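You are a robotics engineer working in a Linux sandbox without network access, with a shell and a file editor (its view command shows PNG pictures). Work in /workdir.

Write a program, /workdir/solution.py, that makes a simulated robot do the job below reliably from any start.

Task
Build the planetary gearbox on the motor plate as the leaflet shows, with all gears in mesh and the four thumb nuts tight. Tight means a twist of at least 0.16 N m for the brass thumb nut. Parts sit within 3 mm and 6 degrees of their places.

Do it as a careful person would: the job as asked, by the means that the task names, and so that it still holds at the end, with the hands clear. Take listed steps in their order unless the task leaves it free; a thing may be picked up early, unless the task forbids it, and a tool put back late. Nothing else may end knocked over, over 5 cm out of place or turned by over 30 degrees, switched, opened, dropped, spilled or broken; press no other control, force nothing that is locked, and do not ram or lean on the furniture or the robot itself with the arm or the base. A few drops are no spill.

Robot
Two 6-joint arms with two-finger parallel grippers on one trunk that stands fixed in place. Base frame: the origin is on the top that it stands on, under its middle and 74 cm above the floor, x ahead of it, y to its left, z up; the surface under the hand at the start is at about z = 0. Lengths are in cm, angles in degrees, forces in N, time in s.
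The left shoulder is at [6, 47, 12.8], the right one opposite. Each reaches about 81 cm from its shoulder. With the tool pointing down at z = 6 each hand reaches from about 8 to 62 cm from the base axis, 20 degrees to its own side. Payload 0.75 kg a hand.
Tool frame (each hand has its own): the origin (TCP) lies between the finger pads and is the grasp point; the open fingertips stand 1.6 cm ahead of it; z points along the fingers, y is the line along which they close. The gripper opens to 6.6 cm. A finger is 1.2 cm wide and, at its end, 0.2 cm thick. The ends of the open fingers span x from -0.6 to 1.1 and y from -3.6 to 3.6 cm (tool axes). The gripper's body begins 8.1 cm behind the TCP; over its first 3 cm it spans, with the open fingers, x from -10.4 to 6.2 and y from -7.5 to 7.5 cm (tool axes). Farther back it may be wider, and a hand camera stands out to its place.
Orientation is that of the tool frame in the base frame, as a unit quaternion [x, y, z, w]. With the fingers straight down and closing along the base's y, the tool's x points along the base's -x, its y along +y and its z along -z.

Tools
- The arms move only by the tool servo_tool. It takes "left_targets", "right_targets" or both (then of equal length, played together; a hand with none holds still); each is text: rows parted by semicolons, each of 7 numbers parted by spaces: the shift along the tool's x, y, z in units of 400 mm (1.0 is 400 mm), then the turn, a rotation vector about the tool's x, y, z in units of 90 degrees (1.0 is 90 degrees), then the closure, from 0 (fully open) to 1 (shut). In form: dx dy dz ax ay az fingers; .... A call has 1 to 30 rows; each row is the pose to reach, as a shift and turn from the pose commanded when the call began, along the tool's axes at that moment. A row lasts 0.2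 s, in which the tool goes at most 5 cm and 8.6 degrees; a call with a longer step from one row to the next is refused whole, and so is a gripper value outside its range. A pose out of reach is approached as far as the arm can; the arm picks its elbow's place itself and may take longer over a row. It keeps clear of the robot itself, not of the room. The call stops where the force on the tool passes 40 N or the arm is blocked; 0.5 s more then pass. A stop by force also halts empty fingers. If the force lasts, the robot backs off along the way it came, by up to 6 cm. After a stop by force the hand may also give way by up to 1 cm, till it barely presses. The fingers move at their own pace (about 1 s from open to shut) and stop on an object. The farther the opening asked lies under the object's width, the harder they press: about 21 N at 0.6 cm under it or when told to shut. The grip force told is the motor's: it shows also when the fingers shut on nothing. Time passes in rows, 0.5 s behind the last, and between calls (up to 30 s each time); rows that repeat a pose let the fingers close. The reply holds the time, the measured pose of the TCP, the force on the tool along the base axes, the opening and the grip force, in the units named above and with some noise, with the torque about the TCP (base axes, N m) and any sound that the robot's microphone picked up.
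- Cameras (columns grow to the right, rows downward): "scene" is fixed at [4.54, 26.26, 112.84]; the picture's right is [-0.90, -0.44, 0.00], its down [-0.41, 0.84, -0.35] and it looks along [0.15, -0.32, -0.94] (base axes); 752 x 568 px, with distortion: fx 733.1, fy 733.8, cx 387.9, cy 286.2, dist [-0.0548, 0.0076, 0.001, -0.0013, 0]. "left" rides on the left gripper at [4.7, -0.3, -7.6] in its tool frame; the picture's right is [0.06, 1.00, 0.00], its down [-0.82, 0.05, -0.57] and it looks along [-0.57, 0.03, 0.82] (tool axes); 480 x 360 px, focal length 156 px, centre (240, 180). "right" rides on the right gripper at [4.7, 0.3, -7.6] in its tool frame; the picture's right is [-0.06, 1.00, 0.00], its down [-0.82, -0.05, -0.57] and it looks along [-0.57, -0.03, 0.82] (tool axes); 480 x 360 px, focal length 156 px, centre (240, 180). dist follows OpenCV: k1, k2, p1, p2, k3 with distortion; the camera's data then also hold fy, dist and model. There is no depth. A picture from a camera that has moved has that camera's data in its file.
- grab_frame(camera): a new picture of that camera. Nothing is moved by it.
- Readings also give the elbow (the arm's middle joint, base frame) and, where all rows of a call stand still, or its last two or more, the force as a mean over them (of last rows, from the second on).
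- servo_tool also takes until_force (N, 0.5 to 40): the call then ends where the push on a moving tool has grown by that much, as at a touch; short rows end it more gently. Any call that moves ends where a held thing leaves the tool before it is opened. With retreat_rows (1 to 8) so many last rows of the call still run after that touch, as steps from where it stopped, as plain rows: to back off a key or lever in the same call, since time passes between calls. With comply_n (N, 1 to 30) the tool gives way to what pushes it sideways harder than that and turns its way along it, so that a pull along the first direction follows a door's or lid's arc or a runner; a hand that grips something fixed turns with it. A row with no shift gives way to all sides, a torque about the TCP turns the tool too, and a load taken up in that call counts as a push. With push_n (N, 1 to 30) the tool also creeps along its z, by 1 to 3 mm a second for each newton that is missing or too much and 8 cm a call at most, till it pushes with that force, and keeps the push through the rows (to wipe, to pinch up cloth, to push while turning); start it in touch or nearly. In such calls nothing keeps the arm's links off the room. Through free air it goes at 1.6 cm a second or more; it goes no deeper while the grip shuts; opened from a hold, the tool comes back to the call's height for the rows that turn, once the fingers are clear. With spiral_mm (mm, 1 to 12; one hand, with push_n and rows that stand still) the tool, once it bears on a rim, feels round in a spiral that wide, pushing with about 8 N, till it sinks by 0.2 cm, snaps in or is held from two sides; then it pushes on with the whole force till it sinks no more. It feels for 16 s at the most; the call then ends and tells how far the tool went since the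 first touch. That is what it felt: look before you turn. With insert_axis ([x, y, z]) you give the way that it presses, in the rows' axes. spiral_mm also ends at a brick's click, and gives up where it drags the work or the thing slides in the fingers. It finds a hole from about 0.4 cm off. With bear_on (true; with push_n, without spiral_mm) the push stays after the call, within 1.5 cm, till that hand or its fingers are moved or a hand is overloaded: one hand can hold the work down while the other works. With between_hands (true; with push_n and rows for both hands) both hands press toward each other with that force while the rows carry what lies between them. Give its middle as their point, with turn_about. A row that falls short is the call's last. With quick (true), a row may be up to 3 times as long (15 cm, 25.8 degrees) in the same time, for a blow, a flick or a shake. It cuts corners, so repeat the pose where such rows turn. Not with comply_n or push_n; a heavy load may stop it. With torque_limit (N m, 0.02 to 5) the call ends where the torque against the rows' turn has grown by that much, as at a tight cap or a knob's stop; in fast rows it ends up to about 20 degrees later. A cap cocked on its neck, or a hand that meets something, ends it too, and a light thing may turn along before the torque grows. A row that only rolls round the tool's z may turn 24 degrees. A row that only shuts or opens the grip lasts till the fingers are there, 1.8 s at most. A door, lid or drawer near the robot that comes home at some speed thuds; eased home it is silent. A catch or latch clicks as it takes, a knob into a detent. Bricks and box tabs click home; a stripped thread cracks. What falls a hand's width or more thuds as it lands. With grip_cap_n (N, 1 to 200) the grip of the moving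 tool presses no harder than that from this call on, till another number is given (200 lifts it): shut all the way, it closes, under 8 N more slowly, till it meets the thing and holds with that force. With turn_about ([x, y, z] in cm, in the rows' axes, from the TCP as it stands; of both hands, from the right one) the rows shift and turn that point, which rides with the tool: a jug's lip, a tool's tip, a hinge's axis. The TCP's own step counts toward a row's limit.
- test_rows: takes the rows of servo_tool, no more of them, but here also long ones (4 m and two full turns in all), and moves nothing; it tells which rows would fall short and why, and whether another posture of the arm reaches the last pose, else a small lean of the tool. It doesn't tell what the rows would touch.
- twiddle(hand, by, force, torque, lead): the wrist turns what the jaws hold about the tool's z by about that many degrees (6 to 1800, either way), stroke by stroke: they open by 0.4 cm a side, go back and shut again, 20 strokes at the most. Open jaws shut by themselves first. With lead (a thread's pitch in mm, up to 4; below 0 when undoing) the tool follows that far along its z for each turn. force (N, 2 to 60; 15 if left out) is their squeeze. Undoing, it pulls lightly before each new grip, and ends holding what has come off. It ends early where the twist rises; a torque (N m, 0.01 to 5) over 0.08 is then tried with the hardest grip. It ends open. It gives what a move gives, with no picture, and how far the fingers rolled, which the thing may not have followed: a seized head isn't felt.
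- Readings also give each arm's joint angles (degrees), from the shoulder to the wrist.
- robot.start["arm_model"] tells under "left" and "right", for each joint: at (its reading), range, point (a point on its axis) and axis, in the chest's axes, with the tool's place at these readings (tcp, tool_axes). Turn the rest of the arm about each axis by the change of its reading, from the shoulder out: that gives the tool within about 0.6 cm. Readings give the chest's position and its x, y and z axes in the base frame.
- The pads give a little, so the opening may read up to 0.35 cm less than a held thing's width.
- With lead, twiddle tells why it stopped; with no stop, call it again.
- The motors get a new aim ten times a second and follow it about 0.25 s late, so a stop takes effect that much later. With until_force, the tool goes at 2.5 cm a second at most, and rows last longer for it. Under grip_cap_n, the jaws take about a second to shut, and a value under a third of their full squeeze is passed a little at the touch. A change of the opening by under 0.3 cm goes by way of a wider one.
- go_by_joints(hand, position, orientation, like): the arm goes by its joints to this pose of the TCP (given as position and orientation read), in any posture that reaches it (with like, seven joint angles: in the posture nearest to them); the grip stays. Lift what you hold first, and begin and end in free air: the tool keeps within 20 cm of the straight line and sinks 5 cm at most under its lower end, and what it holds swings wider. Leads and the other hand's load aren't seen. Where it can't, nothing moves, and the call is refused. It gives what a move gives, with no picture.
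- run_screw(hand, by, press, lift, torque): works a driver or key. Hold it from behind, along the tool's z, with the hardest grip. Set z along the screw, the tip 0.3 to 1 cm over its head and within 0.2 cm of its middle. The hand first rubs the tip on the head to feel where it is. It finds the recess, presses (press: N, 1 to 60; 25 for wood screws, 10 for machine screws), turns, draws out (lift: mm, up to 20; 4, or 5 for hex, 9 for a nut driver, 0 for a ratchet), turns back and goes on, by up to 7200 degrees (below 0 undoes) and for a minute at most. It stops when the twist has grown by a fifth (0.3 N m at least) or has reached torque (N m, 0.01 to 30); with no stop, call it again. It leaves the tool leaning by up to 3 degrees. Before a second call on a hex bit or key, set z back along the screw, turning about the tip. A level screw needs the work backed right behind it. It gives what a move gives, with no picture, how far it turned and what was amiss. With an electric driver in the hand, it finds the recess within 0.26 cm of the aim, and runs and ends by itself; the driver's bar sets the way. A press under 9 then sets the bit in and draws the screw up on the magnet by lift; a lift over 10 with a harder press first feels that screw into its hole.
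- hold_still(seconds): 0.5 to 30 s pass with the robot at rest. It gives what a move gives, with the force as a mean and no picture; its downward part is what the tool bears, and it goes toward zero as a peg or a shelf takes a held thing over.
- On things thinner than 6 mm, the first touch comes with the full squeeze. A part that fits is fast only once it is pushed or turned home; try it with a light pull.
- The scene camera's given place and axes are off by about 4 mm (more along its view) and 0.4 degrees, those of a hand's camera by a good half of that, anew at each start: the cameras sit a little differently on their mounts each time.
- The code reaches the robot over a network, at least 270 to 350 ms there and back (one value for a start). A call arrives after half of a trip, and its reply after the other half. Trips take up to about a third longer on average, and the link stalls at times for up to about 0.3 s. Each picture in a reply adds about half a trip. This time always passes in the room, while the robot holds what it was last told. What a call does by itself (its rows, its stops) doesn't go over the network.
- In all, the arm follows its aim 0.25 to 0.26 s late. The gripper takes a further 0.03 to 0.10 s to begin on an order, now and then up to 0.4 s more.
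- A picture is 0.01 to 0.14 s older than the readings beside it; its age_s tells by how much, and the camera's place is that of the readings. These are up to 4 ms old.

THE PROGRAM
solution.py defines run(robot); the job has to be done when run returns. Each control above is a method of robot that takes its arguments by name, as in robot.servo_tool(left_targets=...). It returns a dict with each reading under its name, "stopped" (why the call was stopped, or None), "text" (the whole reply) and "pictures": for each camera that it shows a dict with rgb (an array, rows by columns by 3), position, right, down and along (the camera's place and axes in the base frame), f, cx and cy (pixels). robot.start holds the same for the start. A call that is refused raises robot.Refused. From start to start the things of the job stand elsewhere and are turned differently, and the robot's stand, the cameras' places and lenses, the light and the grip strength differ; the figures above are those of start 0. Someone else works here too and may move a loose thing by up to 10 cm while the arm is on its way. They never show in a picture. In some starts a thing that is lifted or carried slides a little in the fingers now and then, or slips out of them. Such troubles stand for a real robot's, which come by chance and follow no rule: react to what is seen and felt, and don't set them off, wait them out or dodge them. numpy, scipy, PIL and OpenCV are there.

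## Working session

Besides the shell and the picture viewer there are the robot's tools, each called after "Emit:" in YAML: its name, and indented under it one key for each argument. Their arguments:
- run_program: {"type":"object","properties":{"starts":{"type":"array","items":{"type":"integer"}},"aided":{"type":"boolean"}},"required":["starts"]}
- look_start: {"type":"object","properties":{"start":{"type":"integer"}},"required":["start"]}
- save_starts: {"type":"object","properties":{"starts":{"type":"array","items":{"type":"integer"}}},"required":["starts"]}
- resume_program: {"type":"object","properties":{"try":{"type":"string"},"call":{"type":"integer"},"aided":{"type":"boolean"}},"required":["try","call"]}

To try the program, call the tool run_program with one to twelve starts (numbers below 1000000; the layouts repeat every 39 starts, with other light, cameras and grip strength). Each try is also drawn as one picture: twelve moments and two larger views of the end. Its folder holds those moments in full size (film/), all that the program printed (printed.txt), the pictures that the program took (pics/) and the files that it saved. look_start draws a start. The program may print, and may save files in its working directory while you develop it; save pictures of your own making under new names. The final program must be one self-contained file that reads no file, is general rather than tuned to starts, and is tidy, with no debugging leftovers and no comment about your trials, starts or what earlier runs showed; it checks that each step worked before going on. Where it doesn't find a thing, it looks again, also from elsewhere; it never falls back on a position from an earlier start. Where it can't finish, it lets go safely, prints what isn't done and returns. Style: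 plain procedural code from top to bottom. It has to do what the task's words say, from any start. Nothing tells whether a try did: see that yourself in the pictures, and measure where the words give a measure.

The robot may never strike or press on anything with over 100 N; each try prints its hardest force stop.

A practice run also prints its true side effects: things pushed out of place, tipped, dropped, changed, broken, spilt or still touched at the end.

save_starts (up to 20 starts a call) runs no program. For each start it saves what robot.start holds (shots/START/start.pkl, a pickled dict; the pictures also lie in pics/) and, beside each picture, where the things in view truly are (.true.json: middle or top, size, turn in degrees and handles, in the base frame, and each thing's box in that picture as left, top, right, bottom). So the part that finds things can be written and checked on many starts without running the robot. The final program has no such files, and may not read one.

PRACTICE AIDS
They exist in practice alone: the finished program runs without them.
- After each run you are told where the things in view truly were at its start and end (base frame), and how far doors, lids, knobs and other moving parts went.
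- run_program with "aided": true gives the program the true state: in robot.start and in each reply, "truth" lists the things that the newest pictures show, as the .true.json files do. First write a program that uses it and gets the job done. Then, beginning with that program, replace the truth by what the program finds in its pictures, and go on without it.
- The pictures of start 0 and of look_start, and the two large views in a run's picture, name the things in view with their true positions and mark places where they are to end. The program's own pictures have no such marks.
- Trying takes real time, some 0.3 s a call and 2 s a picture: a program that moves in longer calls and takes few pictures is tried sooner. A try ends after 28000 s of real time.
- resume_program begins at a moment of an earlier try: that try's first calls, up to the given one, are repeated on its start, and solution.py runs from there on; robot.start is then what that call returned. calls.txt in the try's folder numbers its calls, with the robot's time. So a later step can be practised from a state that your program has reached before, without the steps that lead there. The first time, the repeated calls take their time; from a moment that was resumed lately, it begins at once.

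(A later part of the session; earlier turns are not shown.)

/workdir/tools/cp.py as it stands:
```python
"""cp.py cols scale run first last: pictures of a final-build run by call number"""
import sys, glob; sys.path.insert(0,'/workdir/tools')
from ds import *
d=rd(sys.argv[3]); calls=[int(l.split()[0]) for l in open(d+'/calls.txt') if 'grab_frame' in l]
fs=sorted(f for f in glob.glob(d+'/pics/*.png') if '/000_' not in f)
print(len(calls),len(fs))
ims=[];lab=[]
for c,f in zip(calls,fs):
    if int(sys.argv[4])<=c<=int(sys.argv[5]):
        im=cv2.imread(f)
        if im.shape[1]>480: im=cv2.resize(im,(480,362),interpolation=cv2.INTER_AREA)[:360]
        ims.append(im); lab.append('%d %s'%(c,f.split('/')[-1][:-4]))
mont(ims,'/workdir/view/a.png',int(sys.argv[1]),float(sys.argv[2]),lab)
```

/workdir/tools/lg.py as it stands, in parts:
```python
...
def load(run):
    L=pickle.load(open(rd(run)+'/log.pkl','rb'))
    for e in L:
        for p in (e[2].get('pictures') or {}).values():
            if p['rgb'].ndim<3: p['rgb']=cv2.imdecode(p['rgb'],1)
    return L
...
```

Emit:
resume_program:
  try: "049_start174"
  call: 160
  aided: true

```text
start 174: the program ran to its end; ended at 305 s after 2 calls; force stops 0; side effects: gb bearing is still touched; picture: runs/051_start174/film.png
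truly, at the start (base frame, cm): sun gear middle [41.6, 5.8, 1.7], turned 1.0 degrees; planet bearing middle [19.5, -11.3, 0.6], turned 52.0 degrees; planet gear middle [17.9, -18.4, 1.2], turned 63.0 degrees; pin spacer middle [31.3, -20.7, 1.3], turned -137.0 degrees; planet bearing middle [6.7, -5.1, 0.6], turned -37.0 degrees; planet gear middle [16.8, 3.0, 1.2], turned 25.0 degrees; pin spacer middle [37.6, -24.1, 1.3], turned 113.0 degrees; planet bearing middle [14.8, -26.7, 0.6], turned -96.0 degrees; planet gear middle [42.6, -1.8, 1.2], turned 26.0 degrees; pin spacer middle [4.8, -9.3, 1.3], turned 120.0 degrees; planet bearing middle [30.8, -13.6, 0.6], turned -28.0 degrees; planet gear middle [41.0, -11.2, 1.2], turned -73.0 degrees; pin spacer middle [33.6, -30.5, 1.3], turned 144.0 degrees; ring gear middle [26.7, 21.8, 1.2], turned -151.0 degrees; cross brace middle [41.6, 48.3, 0.5], turned -162.0 degrees; brass thumb nut middle [12.8, 12.4, 0.9], turned 58.0 degrees
truly, at the end (base frame, cm): sun gear middle [28.5, 5.0, 7.6], turned -25.0 degrees; planet bearing middle [25.8, 7.7, 6.5], turned 88.0 degrees; planet gear middle [17.9, -18.4, 1.2], turned 63.0 degrees; pin spacer middle [31.3, -20.7, 1.3], turned -137.0 degrees; planet bearing middle [17.2, 0.6, 20.3], turned -33.0 degrees; planet gear middle [16.8, 3.0, 1.2], turned 25.0 degrees; pin spacer middle [37.6, -24.1, 1.3], turned 113.0 degrees; planet bearing middle [25.8, 2.3, 6.5], turned -119.0 degrees; planet gear middle [42.6, -1.8, 1.2], turned 26.0 degrees; pin spacer middle [4.8, -9.3, 1.3], turned 120.0 degrees; planet bearing middle [31.2, 2.4, 6.5], turned 54.0 degrees; planet gear middle [41.0, -11.2, 1.2], turned -73.0 degrees; pin spacer middle [33.6, -30.5, 1.3], turned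 144.0 degrees; ring gear middle [26.7, 21.8, 1.2], turned -151.0 degrees; cross brace middle [41.6, 48.3, 0.5], turned -162.0 degrees; brass thumb nut middle [12.8, 12.4, 0.9], turned 58.0 degrees
{'stopped': None, 'text': "clock: 303.9\nleft_position: [18.8, 0.93, 21.51]\nleft_orientation: [0.089, 0.961, 0.056, -0.257]\nleft_wrist_force: [3.0, -6.2, -0.2]\nleft_wrist_torque: [0.0, 0.05, -0.02]\nleft_grip_width: 2.04\nleft_grasp_force: 33.0\nleft_joint angles: [65.5, 44.8, 0.0, 28.0, 27.5, 125.4, 67.3]\nleft_elbow: [16.49, 23.9, 29.9]\nleft hand out of reach, approached as far as the arm can: row 10 (row 10: joint 5 at its end (1 is at the shoulder); short by 2.2 cm and 1.0 degrees)\nright_position: [27.97, -48.83, 23.77]\nright_orientation: [0.041, 0.999, -0.006, 0.001]\nright_wrist_force: [1.4, -0.2, 1.0]\nright_wrist_torque: [0.03, -0.03, 0.01]\nright_grip_width: 6.55\nright_grasp_force: 0.1\nright_joint angles: [-4.2, -26.3, 0.0, 113.6, -0.7, 92.6, 0.5]\nright_elbow: [-2.01, -46.4, 42.29]\nleft joints allow a turn about the tool's z of: [240.0, -100.0]\nchest position: [-0.0, 0.02, 12.8]\nchest axes: [[1.0, 0.0, 0.0], [0.0, 1.0, 0.0], [0.0, 0.0, 1.0]]", 'left_position': [18.8, 0.93, 21.51], 'left_orientation': [0.089, 0.961, 0.056, -0.257], 'left_wrist_force': [3.0, -6.2, -0.2], 'left_wrist_torque': [0.0, 0.05, -0.02], 'left_grip_width': 2.04, 'left_grasp_force': 33.0, 'left_joint angles': [65.5, 44.8, 0.0, 28.0, 27.5, 125.4, 67.3], 'left_elbow': [16.49, 23.9, 29.9], 'left hand out of reach, approached as far as the arm can': 'row 10 (row 10: joint 5 at its end (1 is at the shoulder); short by 2.2 cm and 1.0 degrees)', "left joints allow a turn about the tool's z of": [240.0, -100.0]}
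```

```bash
cd /workdir && sed -n 556,577p runs/049_start174/calls.txt | tr '\n' ';'; echo; python - <<'E'
import pickle,glob
n=0
for f in sorted(glob.glob('/workdir/runs/04[34]*/trace.txt')):
    if 'force' in open(f).read():
        L=pickle.load(open(f.replace('trace.txt','log.pkl'),'rb'))
        for i,e in enumerate(L):
            ks=[k for k in e[2] if k.startswith('stops so')]
            if ks: print(f,i,ks,e[2][ks[0]],e[2]['stopped']); n+=1
        if n>5: break
E
grep -h "!!" runs/04[3-8]*/trace.txt | grep -i force | cut -c1-250 | head; cat > solution.py <<'E'
def run(robot):
    print({k: v for k, v in robot.start.items() if k in ('stopped', 'text')})
E
```

```text
556 1101.6 s servo_tool;557 1101.8 s grab_frame;558 1104.6 s go_by_joints;559 1109.5 s servo_tool;560 1110.7 s servo_tool;561 1110.9 s grab_frame;562 1113.6 s servo_tool;563 1115.0 s servo_tool;564 1116.6 s servo_tool;565 1116.9 s grab_frame;566 1118.5 s servo_tool;567 1119.9 s servo_tool;568 1121.5 s servo_tool;569 1121.9 s grab_frame;570 1123.5 s servo_tool;571 1125.0 s servo_tool;572 1126.5 s servo_tool;573 1126.8 s grab_frame;574 1129.3 s servo_tool;575 1131.0 s servo_tool;576 1131.2 s grab_frame;577 1132.4 s go_by_joints;
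/workdir/runs/043_start111/trace.txt 301 ['stops so far'] 1, the hardest at 40 N stopped in row 8 (right hand): the force on the tool passed its limit at 40 N (the readings are from after the stop); the commanded pose is now the measured one
/workdir/runs/043_start111/trace.txt 302 ['stops so far'] 1, the hardest at 40 N None
/workdir/runs/043_start111/trace.txt 303 ['stops so far'] 1, the hardest at 40 N None
/workdir/runs/043_start111/trace.txt 305 ['stops so far'] 1, the hardest at 40 N None
/workdir/runs/043_start111/trace.txt 307 ['stops so far'] 1, the hardest at 40 N None
/workdir/runs/043_start111/trace.txt 309 ['stops so far'] 1, the hardest at 40 N None
/workdir/runs/043_start111/trace.txt 310 ['stops so far'] 1, the hardest at 40 N None
/workdir/runs/043_start111/trace.txt 312 ['stops so far'] 1, the hardest at 40 N None
/workdir/runs/043_start111/trace.txt 313 ['stops so far'] 1, the hardest at 40 N None
/workdir/runs/043_start111/trace.txt 314 ['stops so far'] 1, the hardest at 40 N None
/workdir/runs/043_start111/trace.txt 315 ['stops so far'] 1, the hardest at 40 N None
/workdir/runs/043_start111/trace.txt 316 ['stops so far'] 1, the hardest at 40 N None
/workdir/runs/043_start111/trace.txt 318 ['stops so far'] 1, the hardest at 40 N None
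/workdir/runs/043_start111/trace.txt 320 ['stops so far'] 1, the hardest at 40 N None
/workdir/runs/043_start111/trace.txt 321 ['stops so far'] 1, the hardest at 40 N None
/workdir/runs/043_start111/trace.txt 323 ['stops so far'] 1, the hardest at 40 N None
/workdir/runs/043_start111/trace.txt 324 ['stops so far'] 1, the hardest at 40 N None
/workdir/runs/043_start111/trace.txt 325 ['stops so far'] 1, the hardest at 40 N None
/workdir/runs/043_start111/trace.txt 326 ['stops so far'] 1, the hardest at 40 N None
/workdir/runs/043_start111/trace.txt 327 ['stops so far'] 1, the hardest at 40 N None
/workdir/runs/043_start111/trace.txt 329 ['stops so far'] 1, the hardest at 40 N None
/workdir/runs/043_start111/trace.txt 331 ['stops so far'] 1, the hardest at 40 N None
/workdir/runs/043_start111/trace.txt 332 ['stops so far'] 1, the hardest at 40 N None
/workdir/runs/043_start111/trace.txt 334 ['stops so far'] 1, the hardest at 40 N None
/workdir/runs/043_start111/trace.txt 335 ['stops so far'] 1, the hardest at 40 N None
/workdir/runs/043_start111/trace.txt 336 ['stops so far'] 1, the hardest at 40 N None
/workdir/runs/043_start111/trace.txt 338 ['stops so far'] 1, the hardest at 40 N None
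/workdir/runs/043_start111/trace.txt 339 ['stops so far'] 1, the hardest at 40 N None
/workdir/runs/043_start111/trace.txt 340 ['stops so far'] 1, the hardest at 40 N None
/workdir/runs/043_start111/trace.txt 342 ['stops so far'] 1, the hardest at 40 N None
/workdir/runs/043_start111/trace.txt 344 ['stops so far'] 1, the hardest at 40 N None
/workdir/runs/043_start111/trace.txt 345 ['stops so far'] 1, the hardest at 40 N None
/workdir/runs/043_start111/trace.txt 347 ['stops so far'] 1, the hardest at 40 N None
/workdir/runs/043_start111/trace.txt 348 ['stops so far'] 1, the hardest at 40 N None
/workdir/runs/043_start111/trace.txt 350 ['stops so far'] 1, the hardest at 40 N None
/workdir/runs/043_start111/trace.txt 352 ['stops so far'] 1, the hardest at 40 N None
/workdir/runs/043_start111/trace.txt 354 ['stops so far'] 1, the hardest at 40 N None
/workdir/runs/043_start111/trace.txt 356 ['stops so far'] 1, the hardest at 40 N None
/workdir/runs/043_start111/trace.txt 358 ['stops so far'] 1, the hardest at 40 N None
/workdir/runs/043_start111/trace.txt 360 ['stops so far'] 1, the hardest at 40 N None
/workdir/runs/043_start111/trace.txt 362 ['stops so far'] 1, the hardest at 40 N None
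/workdir/runs/043_start111/trace.txt 364 ['stops so far'] 1, the hardest at 40 N None
/workdir/runs/043_start111/trace.txt 366 ['stops so far'] 1, the hardest at 40 N None
/workdir/runs/043_start111/trace.txt 368 ['stops so far'] 1, the hardest at 40 N None
/workdir/runs/043_start111/trace.txt 369 ['stops so far'] 1, the hardest at 40 N None
/workdir/runs/043_start111/trace.txt 371 ['stops so far'] 1, the hardest at 40 N None
/workdir/runs/043_start111/trace.txt 373 ['stops so far'] 1, the hardest at 40 N None
/workdir/runs/043_start111/trace.txt 375 ['stops so far'] 1, the hardest at 40 N None
/workdir/runs/043_start111/trace.txt 377 ['stops so far'] 1, the hardest at 40 N None
/workdir/runs/043_start111/trace.txt 379 ['stops so far'] 1, the hardest at 40 N None
/workdir/runs/043_start111/trace.txt 381 ['stops so far'] 1, the hardest at 40 N None
/workdir/runs/043_start111/trace.txt 383 ['stops so far'] 1, the hardest at 40 N None
/workdir/runs/043_start111/trace.txt 385 ['stops so far'] 1, the hardest at 40 N None
/workdir/runs/043_start111/trace.txt 387 ['stops so far'] 1, the hardest at 40 N None
/workdir/runs/043_start111/trace.txt 389 ['stops so far'] 1, the hardest at 40 N None
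/workdir/runs/043_start111/trace.txt 391 ['stops so far'] 1, the hardest at 40 N None
/workdir/runs/043_start111/trace.txt 392 ['stops so far'] 1, the hardest at 40 N None
/workdir/runs/043_start111/trace.txt 394 ['stops so far'] 1, the hardest at 40 N None
/workdir/runs/043_start111/trace.txt 396 ['stops so far'] 1, the hardest at 40 N None
/workdir/runs/043_start111/trace.txt 398 ['stops so far'] 1, the hardest at 40 N None
/workdir/runs/043_start111/trace.txt 399 ['stops so far'] 1, the hardest at 40 N None
/workdir/runs/043_start111/trace.txt 401 ['stops so far'] 1, the hardest at 40 N None
/workdir/runs/043_start111/trace.txt 402 ['stops so far'] 1, the hardest at 40 N None
/workdir/runs/043_start111/trace.txt 404 ['stops so far'] 1, the hardest at 40 N None
/workdir/runs/043_start111/trace.txt 406 ['stops so far'] 1, the hardest at 40 N None
/workdir/runs/043_start111/trace.txt 408 ['stops so far'] 1, the hardest at 40 N None
/workdir/runs/043_start111/trace.txt 409 ['stops so far'] 1, the hardest at 40 N None
/workdir/runs/043_start111/trace.txt 411 ['stops so far'] 1, the hardest at 40 N None
/workdir/runs/043_start111/trace.txt 413 ['stops so far'] 1, the hardest at 40 N None
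/workdir/runs/043_start111/trace.txt 415 ['stops so far'] 1, the hardest at 40 N None
/workdir/runs/043_start111/trace.txt 417 ['stops so far'] 1, the hardest at 40 N None
/workdir/runs/043_start111/trace.txt 418 ['stops so far'] 1, the hardest at 40 N None
/workdir/runs/043_start111/trace.txt 420 ['stops so far'] 1, the hardest at 40 N None
/workdir/runs/043_start111/trace.txt 421 ['stops so far'] 1, the hardest at 40 N None
/workdir/runs/043_start111/trace.txt 422 ['stops so far'] 1, the hardest at 40 N None
/workdir/runs/043_start111/trace.txt 423 ['stops so far'] 1, the hardest at 40 N None
/workdir/runs/043_start111/trace.txt 425 ['stops so far'] 1, the hardest at 40 N None
/workdir/runs/043_start111/trace.txt 427 ['stops so far'] 1, the hardest at 40 N None
/workdir/runs/043_start111/trace.txt 429 ['stops so far'] 1, the hardest at 40 N None
/workdir/runs/043_start111/trace.txt 430 ['stops so far'] 1, the hardest at 40 N None
/workdir/runs/043_start111/trace.txt 432 ['stops so far'] 1, the hardest at 40 N None
/workdir/runs/043_start111/trace.txt 434 ['stops so far'] 1, the hardest at 40 N None
/workdir/runs/043_start111/trace.txt 435 ['stops so far'] 1, the hardest at 40 N None
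/workdir/runs/043_start111/trace.txt 436 ['stops so far'] 1, the hardest at 40 N None
/workdir/runs/043_start111/trace.txt 438 ['stops so far'] 1, the hardest at 40 N None
/workdir/runs/043_start111/trace.txt 439 ['stops so far'] 1, the hardest at 40 N None
/workdir/runs/043_start111/trace.txt 440 ['stops so far'] 1, the hardest at 40 N None
/workdir/runs/043_start111/trace.txt 441 ['stops so far'] 1, the hardest at 40 N None
/workdir/runs/043_start111/trace.txt 443 ['stops so far'] 1, the hardest at 40 N None
/workdir/runs/043_start111/trace.txt 444 ['stops so far'] 1, the hardest at 40 N None
/workdir/runs/043_start111/trace.txt 445 ['stops so far'] 1, the hardest at 40 N None
/workdir/runs/043_start111/trace.txt 446 ['stops so far'] 1, the hardest at 40 N None
/workdir/runs/043_start111/trace.txt 448 ['stops so far'] 1, the hardest at 40 N None
/workdir/runs/043_start111/trace.txt 449 ['stops so far'] 1, the hardest at 40 N None
/workdir/runs/043_start111/trace.txt 450 ['stops so far'] 1, the hardest at 40 N None
/workdir/runs/043_start111/trace.txt 451 ['stops so far'] 1, the hardest at 40 N None
/workdir/runs/043_start111/trace.txt 452 ['stops so far'] 1, the hardest at 40 N None
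/workdir/runs/043_start111/trace.txt 453 ['stops so far'] 1, the hardest at 40 N None
/workdir/runs/043_start111/trace.txt 454 ['stops so far'] 1, the hardest at 40 N None
/workdir/runs/043_start111/trace.txt 455 ['stops so far'] 1, the hardest at 40 N None
/workdir/runs/043_start111/trace.txt 457 ['stops so far'] 1, the hardest at 40 N None
/workdir/runs/043_start111/trace.txt 458 ['stops so far'] 1, the hardest at 40 N None
/workdir/runs/043_start111/trace.txt 459 ['stops so far'] 1, the hardest at 40 N None
/workdir/runs/043_start111/trace.txt 460 ['stops so far'] 1, the hardest at 40 N None
/workdir/runs/043_start111/trace.txt 462 ['stops so far'] 1, the hardest at 40 N None
/workdir/runs/043_start111/trace.txt 463 ['stops so far'] 1, the hardest at 40 N None
/workdir/runs/043_start111/trace.txt 464 ['stops so far'] 1, the hardest at 40 N None
/workdir/runs/043_start111/trace.txt 465 ['stops so far'] 1, the hardest at 40 N None
/workdir/runs/043_start111/trace.txt 467 ['stops so far'] 1, the hardest at 40 N None
/workdir/runs/043_start111/trace.txt 468 ['stops so far'] 1, the hardest at 40 N None
/workdir/runs/043_start111/trace.txt 469 ['stops so far'] 1, the hardest at 40 N None
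/workdir/runs/043_start111/trace.txt 470 ['stops so far'] 1, the hardest at 40 N None
/workdir/runs/043_start111/trace.txt 471 ['stops so far'] 1, the hardest at 40 N None
/workdir/runs/043_start111/trace.txt 472 ['stops so far'] 1, the hardest at 40 N None
/workdir/runs/043_start111/trace.txt 473 ['stops so far'] 1, the hardest at 40 N None
/workdir/runs/043_start111/trace.txt 474 ['stops so far'] 1, the hardest at 40 N None
/workdir/runs/043_start111/trace.txt 476 ['stops so far'] 1, the hardest at 40 N None
/workdir/runs/043_start111/trace.txt 477 ['stops so far'] 1, the hardest at 40 N None
/workdir/runs/043_start111/trace.txt 478 ['stops so far'] 1, the hardest at 40 N None
/workdir/runs/043_start111/trace.txt 479 ['stops so far'] 1, the hardest at 40 N None
/workdir/runs/043_start111/trace.txt 481 ['stops so far'] 1, the hardest at 40 N None
/workdir/runs/043_start111/trace.txt 482 ['stops so far'] 1, the hardest at 40 N None
/workdir/runs/043_start111/trace.txt 483 ['stops so far'] 1, the hardest at 40 N None
/workdir/runs/043_start111/trace.txt 484 ['stops so far'] 1, the hardest at 40 N None
/workdir/runs/043_start111/trace.txt 486 ['stops so far'] 1, the hardest at 40 N None
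/workdir/runs/043_start111/trace.txt 487 ['stops so far'] 1, the hardest at 40 N None
/workdir/runs/043_start111/trace.txt 488 ['stops so far'] 1, the hardest at 40 N None
/workdir/runs/043_start111/trace.txt 489 ['stops so far'] 1, the hardest at 40 N None
/workdir/runs/043_start111/trace.txt 490 ['stops so far'] 1, the hardest at 40 N None
/workdir/runs/043_start111/trace.txt 491 ['stops so far'] 1, the hardest at 40 N None
/workdir/runs/043_start111/trace.txt 492 ['stops so far'] 1, the hardest at 40 N None
/workdir/runs/043_start111/trace.txt 493 ['stops so far'] 1, the hardest at 40 N None
/workdir/runs/043_start111/trace.txt 495 ['stops so far'] 1, the hardest at 40 N None
/workdir/runs/043_start111/trace.txt 496 ['stops so far'] 1, the hardest at 40 N None
/workdir/runs/043_start111/trace.txt 497 ['stops so far'] 1, the hardest at 40 N None
/workdir/runs/043_start111/trace.txt 498 ['stops so far'] 1, the hardest at 40 N None
/workdir/runs/043_start111/trace.txt 500 ['stops so far'] 1, the hardest at 40 N None
/workdir/runs/043_start111/trace.txt 501 ['stops so far'] 1, the hardest at 40 N None
/workdir/runs/043_start111/trace.txt 502 ['stops so far'] 1, the hardest at 40 N None
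/workdir/runs/043_start111/trace.txt 503 ['stops so far'] 1, the hardest at 40 N None
/workdir/runs/043_start111/trace.txt 505 ['stops so far'] 1, the hardest at 40 N None
/workdir/runs/043_start111/trace.txt 506 ['stops so far'] 1, the hardest at 40 N None
/workdir/runs/043_start111/trace.txt 507 ['stops so far'] 1, the hardest at 40 N None
/workdir/runs/043_start111/trace.txt 508 ['stops so far'] 1, the hardest at 40 N None
/workdir/runs/043_start111/trace.txt 509 ['stops so far'] 1, the hardest at 40 N None
/workdir/runs/043_start111/trace.txt 510 ['stops so far'] 1, the hardest at 40 N None
/workdir/runs/043_start111/trace.txt 511 ['stops so far'] 1, the hardest at 40 N None
/workdir/runs/043_start111/trace.txt 512 ['stops so far'] 1, the hardest at 40 N None
/workdir/runs/043_start111/trace.txt 514 ['stops so far'] 1, the hardest at 40 N None
/workdir/runs/043_start111/trace.txt 515 ['stops so far'] 1, the hardest at 40 N None
/workdir/runs/043_start111/trace.txt 516 ['stops so far'] 1, the hardest at 40 N None
/workdir/runs/043_start111/trace.txt 517 ['stops so far'] 1, the hardest at 40 N None
/workdir/runs/043_start111/trace.txt 519 ['stops so far'] 1, the hardest at 40 N None
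/workdir/runs/043_start111/trace.txt 520 ['stops so far'] 1, the hardest at 40 N None
/workdir/runs/043_start111/trace.txt 521 ['stops so far'] 1, the hardest at 40 N None
/workdir/runs/043_start111/trace.txt 522 ['stops so far'] 1, the hardest at 40 N None
/workdir/runs/043_start111/trace.txt 524 ['stops so far'] 1, the hardest at 40 N None
/workdir/runs/043_start111/trace.txt 525 ['stops so far'] 1, the hardest at 40 N None
/workdir/runs/043_start111/trace.txt 526 ['stops so far'] 1, the hardest at 40 N None
/workdir/runs/043_start111/trace.txt 527 ['stops so far'] 1, the hardest at 40 N None
/workdir/runs/043_start111/trace.txt 528 ['stops so far'] 1, the hardest at 40 N None
/workdir/runs/043_start111/trace.txt 529 ['stops so far'] 1, the hardest at 40 N None
/workdir/runs/043_start111/trace.txt 530 ['stops so far'] 1, the hardest at 40 N None
/workdir/runs/043_start111/trace.txt 531 ['stops so far'] 1, the hardest at 40 N None
/workdir/runs/043_start111/trace.txt 533 ['stops so far'] 1, the hardest at 40 N None
/workdir/runs/043_start111/trace.txt 534 ['stops so far'] 1, the hardest at 40 N None
/workdir/runs/043_start111/trace.txt 535 ['stops so far'] 1, the hardest at 40 N None
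/workdir/runs/043_start111/trace.txt 536 ['stops so far'] 1, the hardest at 40 N None
/workdir/runs/043_start111/trace.txt 538 ['stops so far'] 1, the hardest at 40 N None
/workdir/runs/043_start111/trace.txt 539 ['stops so far'] 1, the hardest at 40 N None
/workdir/runs/043_start111/trace.txt 540 ['stops so far'] 1, the hardest at 40 N None
/workdir/runs/043_start111/trace.txt 541 ['stops so far'] 1, the hardest at 40 N None
/workdir/runs/043_start111/trace.txt 543 ['stops so far'] 1, the hardest at 40 N None
/workdir/runs/043_start111/trace.txt 544 ['stops so far'] 1, the hardest at 40 N None
/workdir/runs/043_start111/trace.txt 545 ['stops so far'] 1, the hardest at 40 N None
/workdir/runs/043_start111/trace.txt 546 ['stops so far'] 1, the hardest at 40 N None
/workdir/runs/043_start111/trace.txt 547 ['stops so far'] 1, the hardest at 40 N None
/workdir/runs/043_start111/trace.txt 548 ['stops so far'] 1, the hardest at 40 N None
/workdir/runs/043_start111/trace.txt 549 ['stops so far'] 1, the hardest at 40 N None
/workdir/runs/043_start111/trace.txt 550 ['stops so far'] 1, the hardest at 40 N None
/workdir/runs/043_start111/trace.txt 552 ['stops so far'] 1, the hardest at 40 N None
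/workdir/runs/043_start111/trace.txt 553 ['stops so far'] 1, the hardest at 40 N None
/workdir/runs/043_start111/trace.txt 554 ['stops so far'] 1, the hardest at 40 N None
/workdir/runs/043_start111/trace.txt 555 ['stops so far'] 1, the hardest at 40 N None
/workdir/runs/043_start111/trace.txt 557 ['stops so far'] 1, the hardest at 40 N None
/workdir/runs/043_start111/trace.txt 558 ['stops so far'] 1, the hardest at 40 N None
/workdir/runs/043_start111/trace.txt 559 ['stops so far'] 1, the hardest at 40 N None
/workdir/runs/043_start111/trace.txt 560 ['stops so far'] 1, the hardest at 40 N None
/workdir/runs/043_start111/trace.txt 562 ['stops so far'] 1, the hardest at 40 N None
/workdir/runs/043_start111/trace.txt 563 ['stops so far'] 1, the hardest at 40 N None
/workdir/runs/043_start111/trace.txt 564 ['stops so far'] 1, the hardest at 40 N None
/workdir/runs/043_start111/trace.txt 565 ['stops so far'] 1, the hardest at 40 N None
/workdir/runs/043_start111/trace.txt 566 ['stops so far'] 1, the hardest at 40 N None
/workdir/runs/043_start111/trace.txt 567 ['stops so far'] 1, the hardest at 40 N None
/workdir/runs/043_start111/trace.txt 568 ['stops so far'] 1, the hardest at 40 N None
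/workdir/runs/043_start111/trace.txt 569 ['stops so far'] 1, the hardest at 40 N None
/workdir/runs/043_start111/trace.txt 571 ['stops so far'] 1, the hardest at 40 N None
/workdir/runs/043_start111/trace.txt 572 ['stops so far'] 1, the hardest at 40 N None
/workdir/runs/043_start111/trace.txt 573 ['stops so far'] 1, the hardest at 40 N None
/workdir/runs/043_start111/trace.txt 574 ['stops so far'] 1, the hardest at 40 N None
/workdir/runs/043_start111/trace.txt 576 ['stops so far'] 1, the hardest at 40 N None
/workdir/runs/043_start111/trace.txt 577 ['stops so far'] 1, the hardest at 40 N None
/workdir/runs/043_start111/trace.txt 579 ['stops so far'] 1, the hardest at 40 N None
/workdir/runs/043_start111/trace.txt 580 ['stops so far'] 1, the hardest at 40 N None
/workdir/runs/043_start111/trace.txt 582 ['stops so far'] 1, the hardest at 40 N None
/workdir/runs/043_start111/trace.txt 584 ['stops so far'] 1, the hardest at 40 N None
/workdir/runs/043_start111/trace.txt 586 ['stops so far'] 1, the hardest at 40 N None
/workdir/runs/043_start111/trace.txt 587 ['stops so far'] 1, the hardest at 40 N None
/workdir/runs/043_start111/trace.txt 589 ['stops so far'] 1, the hardest at 40 N None
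/workdir/runs/043_start111/trace.txt 590 ['stops so far'] 1, the hardest at 40 N None
/workdir/runs/043_start111/trace.txt 592 ['stops so far'] 1, the hardest at 40 N None
/workdir/runs/043_start111/trace.txt 594 ['stops so far'] 1, the hardest at 40 N None
/workdir/runs/043_start111/trace.txt 596 ['stops so far'] 1, the hardest at 40 N None
/workdir/runs/043_start111/trace.txt 597 ['stops so far'] 1, the hardest at 40 N None
/workdir/runs/043_start111/trace.txt 599 ['stops so far'] 1, the hardest at 40 N None
/workdir/runs/043_start111/trace.txt 600 ['stops so far'] 1, the hardest at 40 N None
/workdir/runs/043_start111/trace.txt 601 ['stops so far'] 1, the hardest at 40 N None
/workdir/runs/043_start111/trace.txt 602 ['stops so far'] 1, the hardest at 40 N None
/workdir/runs/043_start111/trace.txt 603 ['stops so far'] 1, the hardest at 40 N None
/workdir/runs/043_start111/trace.txt 605 ['stops so far'] 1, the hardest at 40 N None
/workdir/runs/043_start111/trace.txt 607 ['stops so far'] 1, the hardest at 40 N None
/workdir/runs/043_start111/trace.txt 608 ['stops so far'] 1, the hardest at 40 N None
/workdir/runs/043_start111/trace.txt 610 ['stops so far'] 1, the hardest at 40 N None
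/workdir/runs/043_start111/trace.txt 611 ['stops so far'] 1, the hardest at 40 N None
/workdir/runs/043_start111/trace.txt 612 ['stops so far'] 1, the hardest at 40 N None
/workdir/runs/043_start111/trace.txt 613 ['stops so far'] 1, the hardest at 40 N None
/workdir/runs/043_start111/trace.txt 614 ['stops so far'] 1, the hardest at 40 N None
/workdir/runs/043_start111/trace.txt 616 ['stops so far'] 1, the hardest at 40 N None
/workdir/runs/043_start111/trace.txt 618 ['stops so far'] 1, the hardest at 40 N None
/workdir/runs/043_start111/trace.txt 619 ['stops so far'] 1, the hardest at 40 N None
/workdir/runs/043_start111/trace.txt 621 ['stops so far'] 1, the hardest at 40 N None
/workdir/runs/043_start111/trace.txt 622 ['stops so far'] 1, the hardest at 40 N None
/workdir/runs/043_start111/trace.txt 623 ['stops so far'] 1, the hardest at 40 N None
/workdir/runs/043_start111/trace.txt 624 ['stops so far'] 1, the hardest at 40 N None
/workdir/runs/043_start111/trace.txt 625 ['stops so far'] 1, the hardest at 40 N None
/workdir/runs/043_start111/trace.txt 627 ['stops so far'] 1, the hardest at 40 N None
/workdir/runs/043_start111/trace.txt 629 ['stops so far'] 1, the hardest at 40 N None
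/workdir/runs/043_start111/trace.txt 630 ['stops so far'] 1, the hardest at 40 N None
/workdir/runs/043_start111/trace.txt 632 ['stops so far'] 1, the hardest at 40 N None
/workdir/runs/043_start111/trace.txt 633 ['stops so far'] 1, the hardest at 40 N None
/workdir/runs/043_start111/trace.txt 634 ['stops so far'] 1, the hardest at 40 N None
/workdir/runs/043_start111/trace.txt 635 ['stops so far'] 1, the hardest at 40 N None
/workdir/runs/043_start111/trace.txt 636 ['stops so far'] 1, the hardest at 40 N None
/workdir/runs/043_start111/trace.txt 638 ['stops so far'] 1, the hardest at 40 N None
/workdir/runs/043_start111/trace.txt 640 ['stops so far'] 1, the hardest at 40 N None
/workdir/runs/043_start111/trace.txt 641 ['stops so far'] 1, the hardest at 40 N None
/workdir/runs/043_start111/trace.txt 643 ['stops so far'] 1, the hardest at 40 N None
/workdir/runs/043_start111/trace.txt 644 ['stops so far'] 1, the hardest at 40 N None
/workdir/runs/043_start111/trace.txt 645 ['stops so far'] 1, the hardest at 40 N None
/workdir/runs/043_start111/trace.txt 646 ['stops so far'] 1, the hardest at 40 N None
/workdir/runs/043_start111/trace.txt 647 ['stops so far'] 1, the hardest at 40 N None
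/workdir/runs/043_start111/trace.txt 649 ['stops so far'] 1, the hardest at 40 N None
/workdir/runs/043_start111/trace.txt 651 ['stops so far'] 1, the hardest at 40 N None
/workdir/runs/043_start111/trace.txt 652 ['stops so far'] 1, the hardest at 40 N None
/workdir/runs/043_start111/trace.txt 654 ['stops so far'] 1, the hardest at 40 N None
/workdir/runs/043_start111/trace.txt 655 ['stops so far'] 1, the hardest at 40 N None
/workdir/runs/043_start111/trace.txt 656 ['stops so far'] 1, the hardest at 40 N None
/workdir/runs/043_start111/trace.txt 657 ['stops so far'] 1, the hardest at 40 N None
/workdir/runs/043_start111/trace.txt 658 ['stops so far'] 1, the hardest at 40 N None
/workdir/runs/043_start111/trace.txt 660 ['stops so far'] 1, the hardest at 40 N None
/workdir/runs/043_start111/trace.txt 662 ['stops so far'] 1, the hardest at 40 N None
/workdir/runs/043_start111/trace.txt 663 ['stops so far'] 1, the hardest at 40 N None
/workdir/runs/043_start111/trace.txt 665 ['stops so far'] 1, the hardest at 40 N None
/workdir/runs/043_start111/trace.txt 666 ['stops so far'] 1, the hardest at 40 N None
/workdir/runs/043_start111/trace.txt 667 ['stops so far'] 1, the hardest at 40 N None
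/workdir/runs/043_start111/trace.txt 668 ['stops so far'] 1, the hardest at 40 N None
/workdir/runs/043_start111/trace.txt 669 ['stops so far'] 1, the hardest at 40 N None
/workdir/runs/043_start111/trace.txt 671 ['stops so far'] 1, the hardest at 40 N None
/workdir/runs/043_start111/trace.txt 673 ['stops so far'] 1, the hardest at 40 N None
/workdir/runs/043_start111/trace.txt 674 ['stops so far'] 1, the hardest at 40 N None
/workdir/runs/043_start111/trace.txt 676 ['stops so far'] 1, the hardest at 40 N None
/workdir/runs/043_start111/trace.txt 677 ['stops so far'] 1, the hardest at 40 N None
/workdir/runs/043_start111/trace.txt 678 ['stops so far'] 1, the hardest at 40 N None
/workdir/runs/043_start111/trace.txt 679 ['stops so far'] 1, the hardest at 40 N None
/workdir/runs/043_start111/trace.txt 680 ['stops so far'] 1, the hardest at 40 N None
/workdir/runs/043_start111/trace.txt 682 ['stops so far'] 1, the hardest at 40 N None
/workdir/runs/043_start111/trace.txt 684 ['stops so far'] 1, the hardest at 40 N None
/workdir/runs/043_start111/trace.txt 685 ['stops so far'] 1, the hardest at 40 N None
/workdir/runs/043_start111/trace.txt 687 ['stops so far'] 1, the hardest at 40 N None
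/workdir/runs/043_start111/trace.txt 688 ['stops so far'] 1, the hardest at 40 N None
/workdir/runs/043_start111/trace.txt 689 ['stops so far'] 1, the hardest at 40 N None
/workdir/runs/043_start111/trace.txt 690 ['stops so far'] 1, the hardest at 40 N None
/workdir/runs/043_start111/trace.txt 691 ['stops so far'] 1, the hardest at 40 N None
/workdir/runs/043_start111/trace.txt 693 ['stops so far'] 1, the hardest at 40 N None
/workdir/runs/043_start111/trace.txt 695 ['stops so far'] 1, the hardest at 40 N None
/workdir/runs/043_start111/trace.txt 696 ['stops so far'] 1, the hardest at 40 N None
/workdir/runs/043_start111/trace.txt 698 ['stops so far'] 1, the hardest at 40 N None
 301 !! servo_tool stopped in row 8 (right hand): the force on the tool passed its limit at 40 N (the readings are from after the stop); the commanded pose is now the measured one {}
```

```bash
cd /workdir && cat > solution.py <<'E'
def run(robot):
    print({k: v for k, v in robot.start.items() if k.startswith(('stop', 'left hand', 'left_pos', 'left_wrist', 'clock'))})
E
```

```text
(no output)
```

Emit:
resume_program:
  try: "049_start174"
  call: 560
  aided: true

```text
start 174: the program ran to its end; ended at 1124 s after 0 calls; force stops 0; side effects: none; picture: runs/052_start174/film.png
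truly, at the start (base frame, cm): sun gear middle [41.6, 5.8, 1.7], turned 1.0 degrees; planet bearing middle [19.5, -11.3, 0.6], turned 52.0 degrees; planet gear middle [17.9, -18.4, 1.2], turned 63.0 degrees; pin spacer middle [31.3, -20.7, 1.3], turned -137.0 degrees; planet bearing middle [6.7, -5.1, 0.6], turned -37.0 degrees; planet gear middle [16.8, 3.0, 1.2], turned 25.0 degrees; pin spacer middle [37.6, -24.1, 1.3], turned 113.0 degrees; planet bearing middle [14.8, -26.7, 0.6], turned -96.0 degrees; planet gear middle [42.6, -1.8, 1.2], turned 26.0 degrees; pin spacer middle [4.8, -9.3, 1.3], turned 120.0 degrees; planet bearing middle [30.8, -13.6, 0.6], turned -28.0 degrees; planet gear middle [41.0, -11.2, 1.2], turned -73.0 degrees; pin spacer middle [33.6, -30.5, 1.3], turned 144.0 degrees; ring gear middle [26.7, 21.8, 1.2], turned -151.0 degrees; cross brace middle [41.6, 48.3, 0.5], turned -162.0 degrees; brass thumb nut middle [12.8, 12.4, 0.9], turned 58.0 degrees
truly, at the end (base frame, cm): planet bearing middle [25.8, 7.7, 6.5], turned 88.0 degrees; planet gear middle [25.9, 2.4, 7.1], turned 42.0 degrees; pin spacer middle [25.9, 2.4, 8.3], turned -104.0 degrees; planet bearing middle [31.1, 7.7, 6.5], turned 30.0 degrees; planet gear middle [26.5, 8.1, 11.0], turned -111.0 degrees; pin spacer middle [28.1, 10.0, 7.1], turned 79.0 degrees; planet gear middle [31.1, 7.7, 7.1], turned -55.0 degrees; pin spacer middle [31.2, 7.6, 8.4], turned 97.0 degrees; planet gear middle [31.1, 2.4, 7.1], turned 13.0 degrees; ring gear middle [28.4, 5.0, 7.0], turned -169.0 degrees; cross brace middle [27.6, 3.5, 10.1], turned -109.0 degrees; brass thumb nut middle [27.2, 5.5, 11.4], turned -61.0 degrees; brass thumb nut middle [31.2, 2.4, 11.5], turned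 60.0 degrees; brass thumb nut middle [31.1, 7.7, 11.5], turned 14.0 degrees; gear motor middle [18.5, 59.0, 0.9], turned -70.0 degrees; clamp nut middle [22.0, -49.0, 8.4], turned -90.0 degrees
{'stopped': None, 'clock': 1124.3, 'left_position': [19.73, 50.02, 7.0], 'left_wrist_force': [1.2, -1.6, 1.4], 'left_wrist_torque': [-0.04, 0.13, 0.0]}
```

```bash
cd /workdir && cp solution_049.py solution.py; awk '$1>=571 && $1<=597' runs/050_start174/trace.txt | cut -c1-220; python - <<'E'
import pickle,numpy as np
L=pickle.load(open('/workdir/runs/050_start174/log.pkl','rb'))
for i in range(572,592):
    r=L[i][2]
    if 'left_position' in r: print(i,L[i][0],r['left_position'],r['left_wrist_force'],r['left_grip_width'],r['clock'])
F=[(max(np.linalg.norm(e[2][h+'_wrist_force']) for h in ('left','right')),i) for i,e in enumerate(L) if 'left_position' in e[2]]
print([(round(f),i) for f,i in sorted(F)[-10:]])
E
```

```text
 574    rests ['0: 1.68 0.94', '57: 0.99 0.61', '90: 0.85 0.48', '180: 0.83 0.38'] 1.0
 574    locate [19.1  49.89  0.02] 11.9 0.72 120 120 by [-0.14  0.08  0.02]
 575 !! servo_tool None {'left hand out of reach, approached as far as the arm can': "row 5 (row 5: the arm would meet the robot's body; short by 0.6 cm and 0.0 degrees)"}
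 577 !! servo_tool None {'left hand out of reach, approached as far as the arm can': "row 5 (row 5: the arm would meet the robot's body; short by 0.5 cm and 0.0 degrees)"}
 578    rests ['0: 1.45 0.81', '57: 0.89 0.54', '90: 0.73 0.39', '180: 0.69 0.37'] 1.0
 578    locate [18.98 49.92  0.17] 11.9 0.82 120 120 by [-0.12  0.02  0.17]
 579 !! servo_tool None {'left hand out of reach, approached as far as the arm can': "row 1 (row 1: the arm would meet the robot's body; short by 1.0 cm and 0.0 degrees)"}
 581 !! servo_tool None {'left hand out of reach, approached as far as the arm can': "row 4 (row 4: the arm would meet the robot's body; short by 0.5 cm and 0.0 degrees)"}
 582    rests ['0: 1.54 0.86', '57: 0.84 0.48', '90: 0.77 0.39', '180: 0.63 0.30'] 1.0
 582    locate [19.01 49.9   0.15] 11.9 0.78 120 120 by [ 0.04 -0.02 -0.03]
 583 !! servo_tool None {'left hand out of reach, approached as far as the arm can': "row 1 (row 1: the arm would meet the robot's body; short by 0.5 cm and 1.0 degrees)"}
 585 !! servo_tool None {'left hand out of reach, approached as far as the arm can': "row 3 (row 3: the arm would meet the robot's body; short by 0.4 cm and 0.0 degrees)"}
 586    rests ['0: 1.53 0.85', '57: 0.89 0.51', '90: 0.74 0.38', '180: 0.63 0.31'] 1.0
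 586    locate [19.   49.88  0.19] 11.9 0.81 120 120 by [-0.01 -0.01  0.04]
 586    miss [0.35 0.02 0.08]
 589    held [-0.    0.94 -0.    0.04 -0.01 -0.08] 0.89 2.37
 589    relay
 589    put [15. -3.  0.] 0.0
 596 t 1169.5
 596 MOVE nut [14.95 -3.1 ] right (0, 0) 2 0.0 0 TRUE [25.8, 7.7] yaw 97.0 tilt 0 z 10.7
572 servo_tool [19.74, 50.13, 10.39] [0.5, -2.0, 1.5] 4.51 1131.4
573 servo_tool [19.66, 50.1, 7.09] [0.2, -0.7, 1.5] 4.51 1132.6
575 servo_tool [19.04, 49.93, 3.17] [0.6, -0.1, 1.9] 4.51 1135.4
576 servo_tool [19.94, 50.3, 2.12] [-2.7, -0.7, 0.4] 4.51 1136.8
577 servo_tool [18.89, 50.05, 1.94] [2.6, 0.0, -1.2] 4.51 1138.6
579 servo_tool [18.84, 50.04, 1.93] [2.3, 0.5, -1.2] 4.51 1140.6
580 servo_tool [19.8, 50.16, 2.56] [-3.5, -1.0, -0.9] 4.51 1142.0
581 servo_tool [18.96, 49.98, 2.58] [4.2, 1.1, -1.6] 4.51 1143.6
583 servo_tool [18.91, 49.97, 2.57] [2.3, 0.8, -1.5] 4.51 1145.6
584 servo_tool [19.73, 50.15, 2.53] [-2.2, -0.7, -0.3] 4.51 1147.0
585 servo_tool [19.0, 49.99, 2.54] [4.1, 0.9, -0.8] 4.51 1148.4
587 servo_tool [18.92, 49.92, 2.6] [2.5, 0.4, 0.2] 2.37 1151.1
588 servo_tool [20.07, 50.18, 5.09] [0.1, 0.0, -3.5] 2.37 1152.7
590 go_by_joints [20.09, 50.22, 5.16] [-1.1, -0.5, -0.2] 2.37 1154.2
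591 servo_tool [32.22, 21.43, 17.01] [-2.3, 3.0, -2.0] 2.37 1159.1
[(10, 357), (10, 160), (10, 359), (10, 141), (12, 421), (13, 477), (14, 422), (15, 86), (16, 531), (17, 612)]
```

```bash
cd /workdir && python - <<'E'
L=[l.split() for l in open('runs/049_start174/calls.txt')]
t=[float(l[1]) for l in L]; s=''
for i in range(385,644):
    n=L[i][3]; s+=' '+('P' if n=='grab_frame' else '\n%d J'%(i+1) if n=='go_by_joints' else '%.1f'%(t[i]-t[i-1]))
print(s)
E
rm -f view/a.png; python tools/cp.py 5 0.53 049_start174 395 560
```

```text
 P 3.0 P 2.1 1.6 P 5.1 P 1.6 P 3.8 3.6 1.2 P 2.2 1.4 P 4.1 P 2.8 P 2.6 1.6 P 3.4 P 1.4 P 3.8 3.8 1.4 3.6 1.4 6.3 1.9 3.6 1.4 6.1 1.5 3.6 1.4 6.2 1.4 3.6 1.4 6.4 1.4 3.6 1.4 6.2 1.4 3.6 1.4 6.2 1.4 3.6 1.4 2.3 1.4 1.8 1.4 1.2 1.2 1.0 2.0 1.2 P 
453 J 3.5 P 2.9 P 2.6 1.6 P 4.8 P 1.9 P 3.8 3.6 1.4 3.7 1.4 6.2 1.4 3.6 1.4 6.2 1.4 3.6 1.4 6.2 1.4 3.6 1.4 6.2 1.4 3.6 1.4 6.2 1.4 3.6 1.4 6.2 1.4 3.7 1.4 2.4 1.4 1.6 1.4 1.2 1.2 1.2 1.0 1.0 1.0 1.6 1.4 P 
507 J 4.1 P 3.1 P 2.6 1.6 P 3.4 P 1.5 P 2.3 3.7 1.4 3.6 1.3 6.3 1.4 3.6 1.4 6.2 1.4 3.5 1.5 6.2 1.4 3.6 1.4 6.2 1.4 3.6 1.4 6.3 1.4 3.6 1.4 6.2 1.4 3.6 1.6 3.6 2.0 1.0 1.4 1.1 1.0 1.0 2.1 1.2 P 
558 J 4.9 1.2 P 2.7 1.4 1.6 P 1.6 1.4 1.6 P 1.6 1.5 1.5 P 2.5 1.7 P 
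577 J 5.0 3.8 1.8 1.2 1.6 1.8 5.3 2.4 4.8 1.4 P 3.0 P 1.9 P 2.6 1.6 P 3.0 P 1.6 P 3.8 3.2 1.4 3.6 1.5 6.2 1.3 3.8 1.4 6.2 1.4 3.5 1.4 6.4 1.4 3.7 1.5 6.3 1.4 3.7 1.4 6.2 1.4 3.6 1.4 6.2 1.4 3.6 1.4 2.9 1.9 1.5 1.4 1.1 1.2 1.4 1.1 1.0 1.0 1.6 1.2 P 
642 J 4.9 1.0
178 178
```

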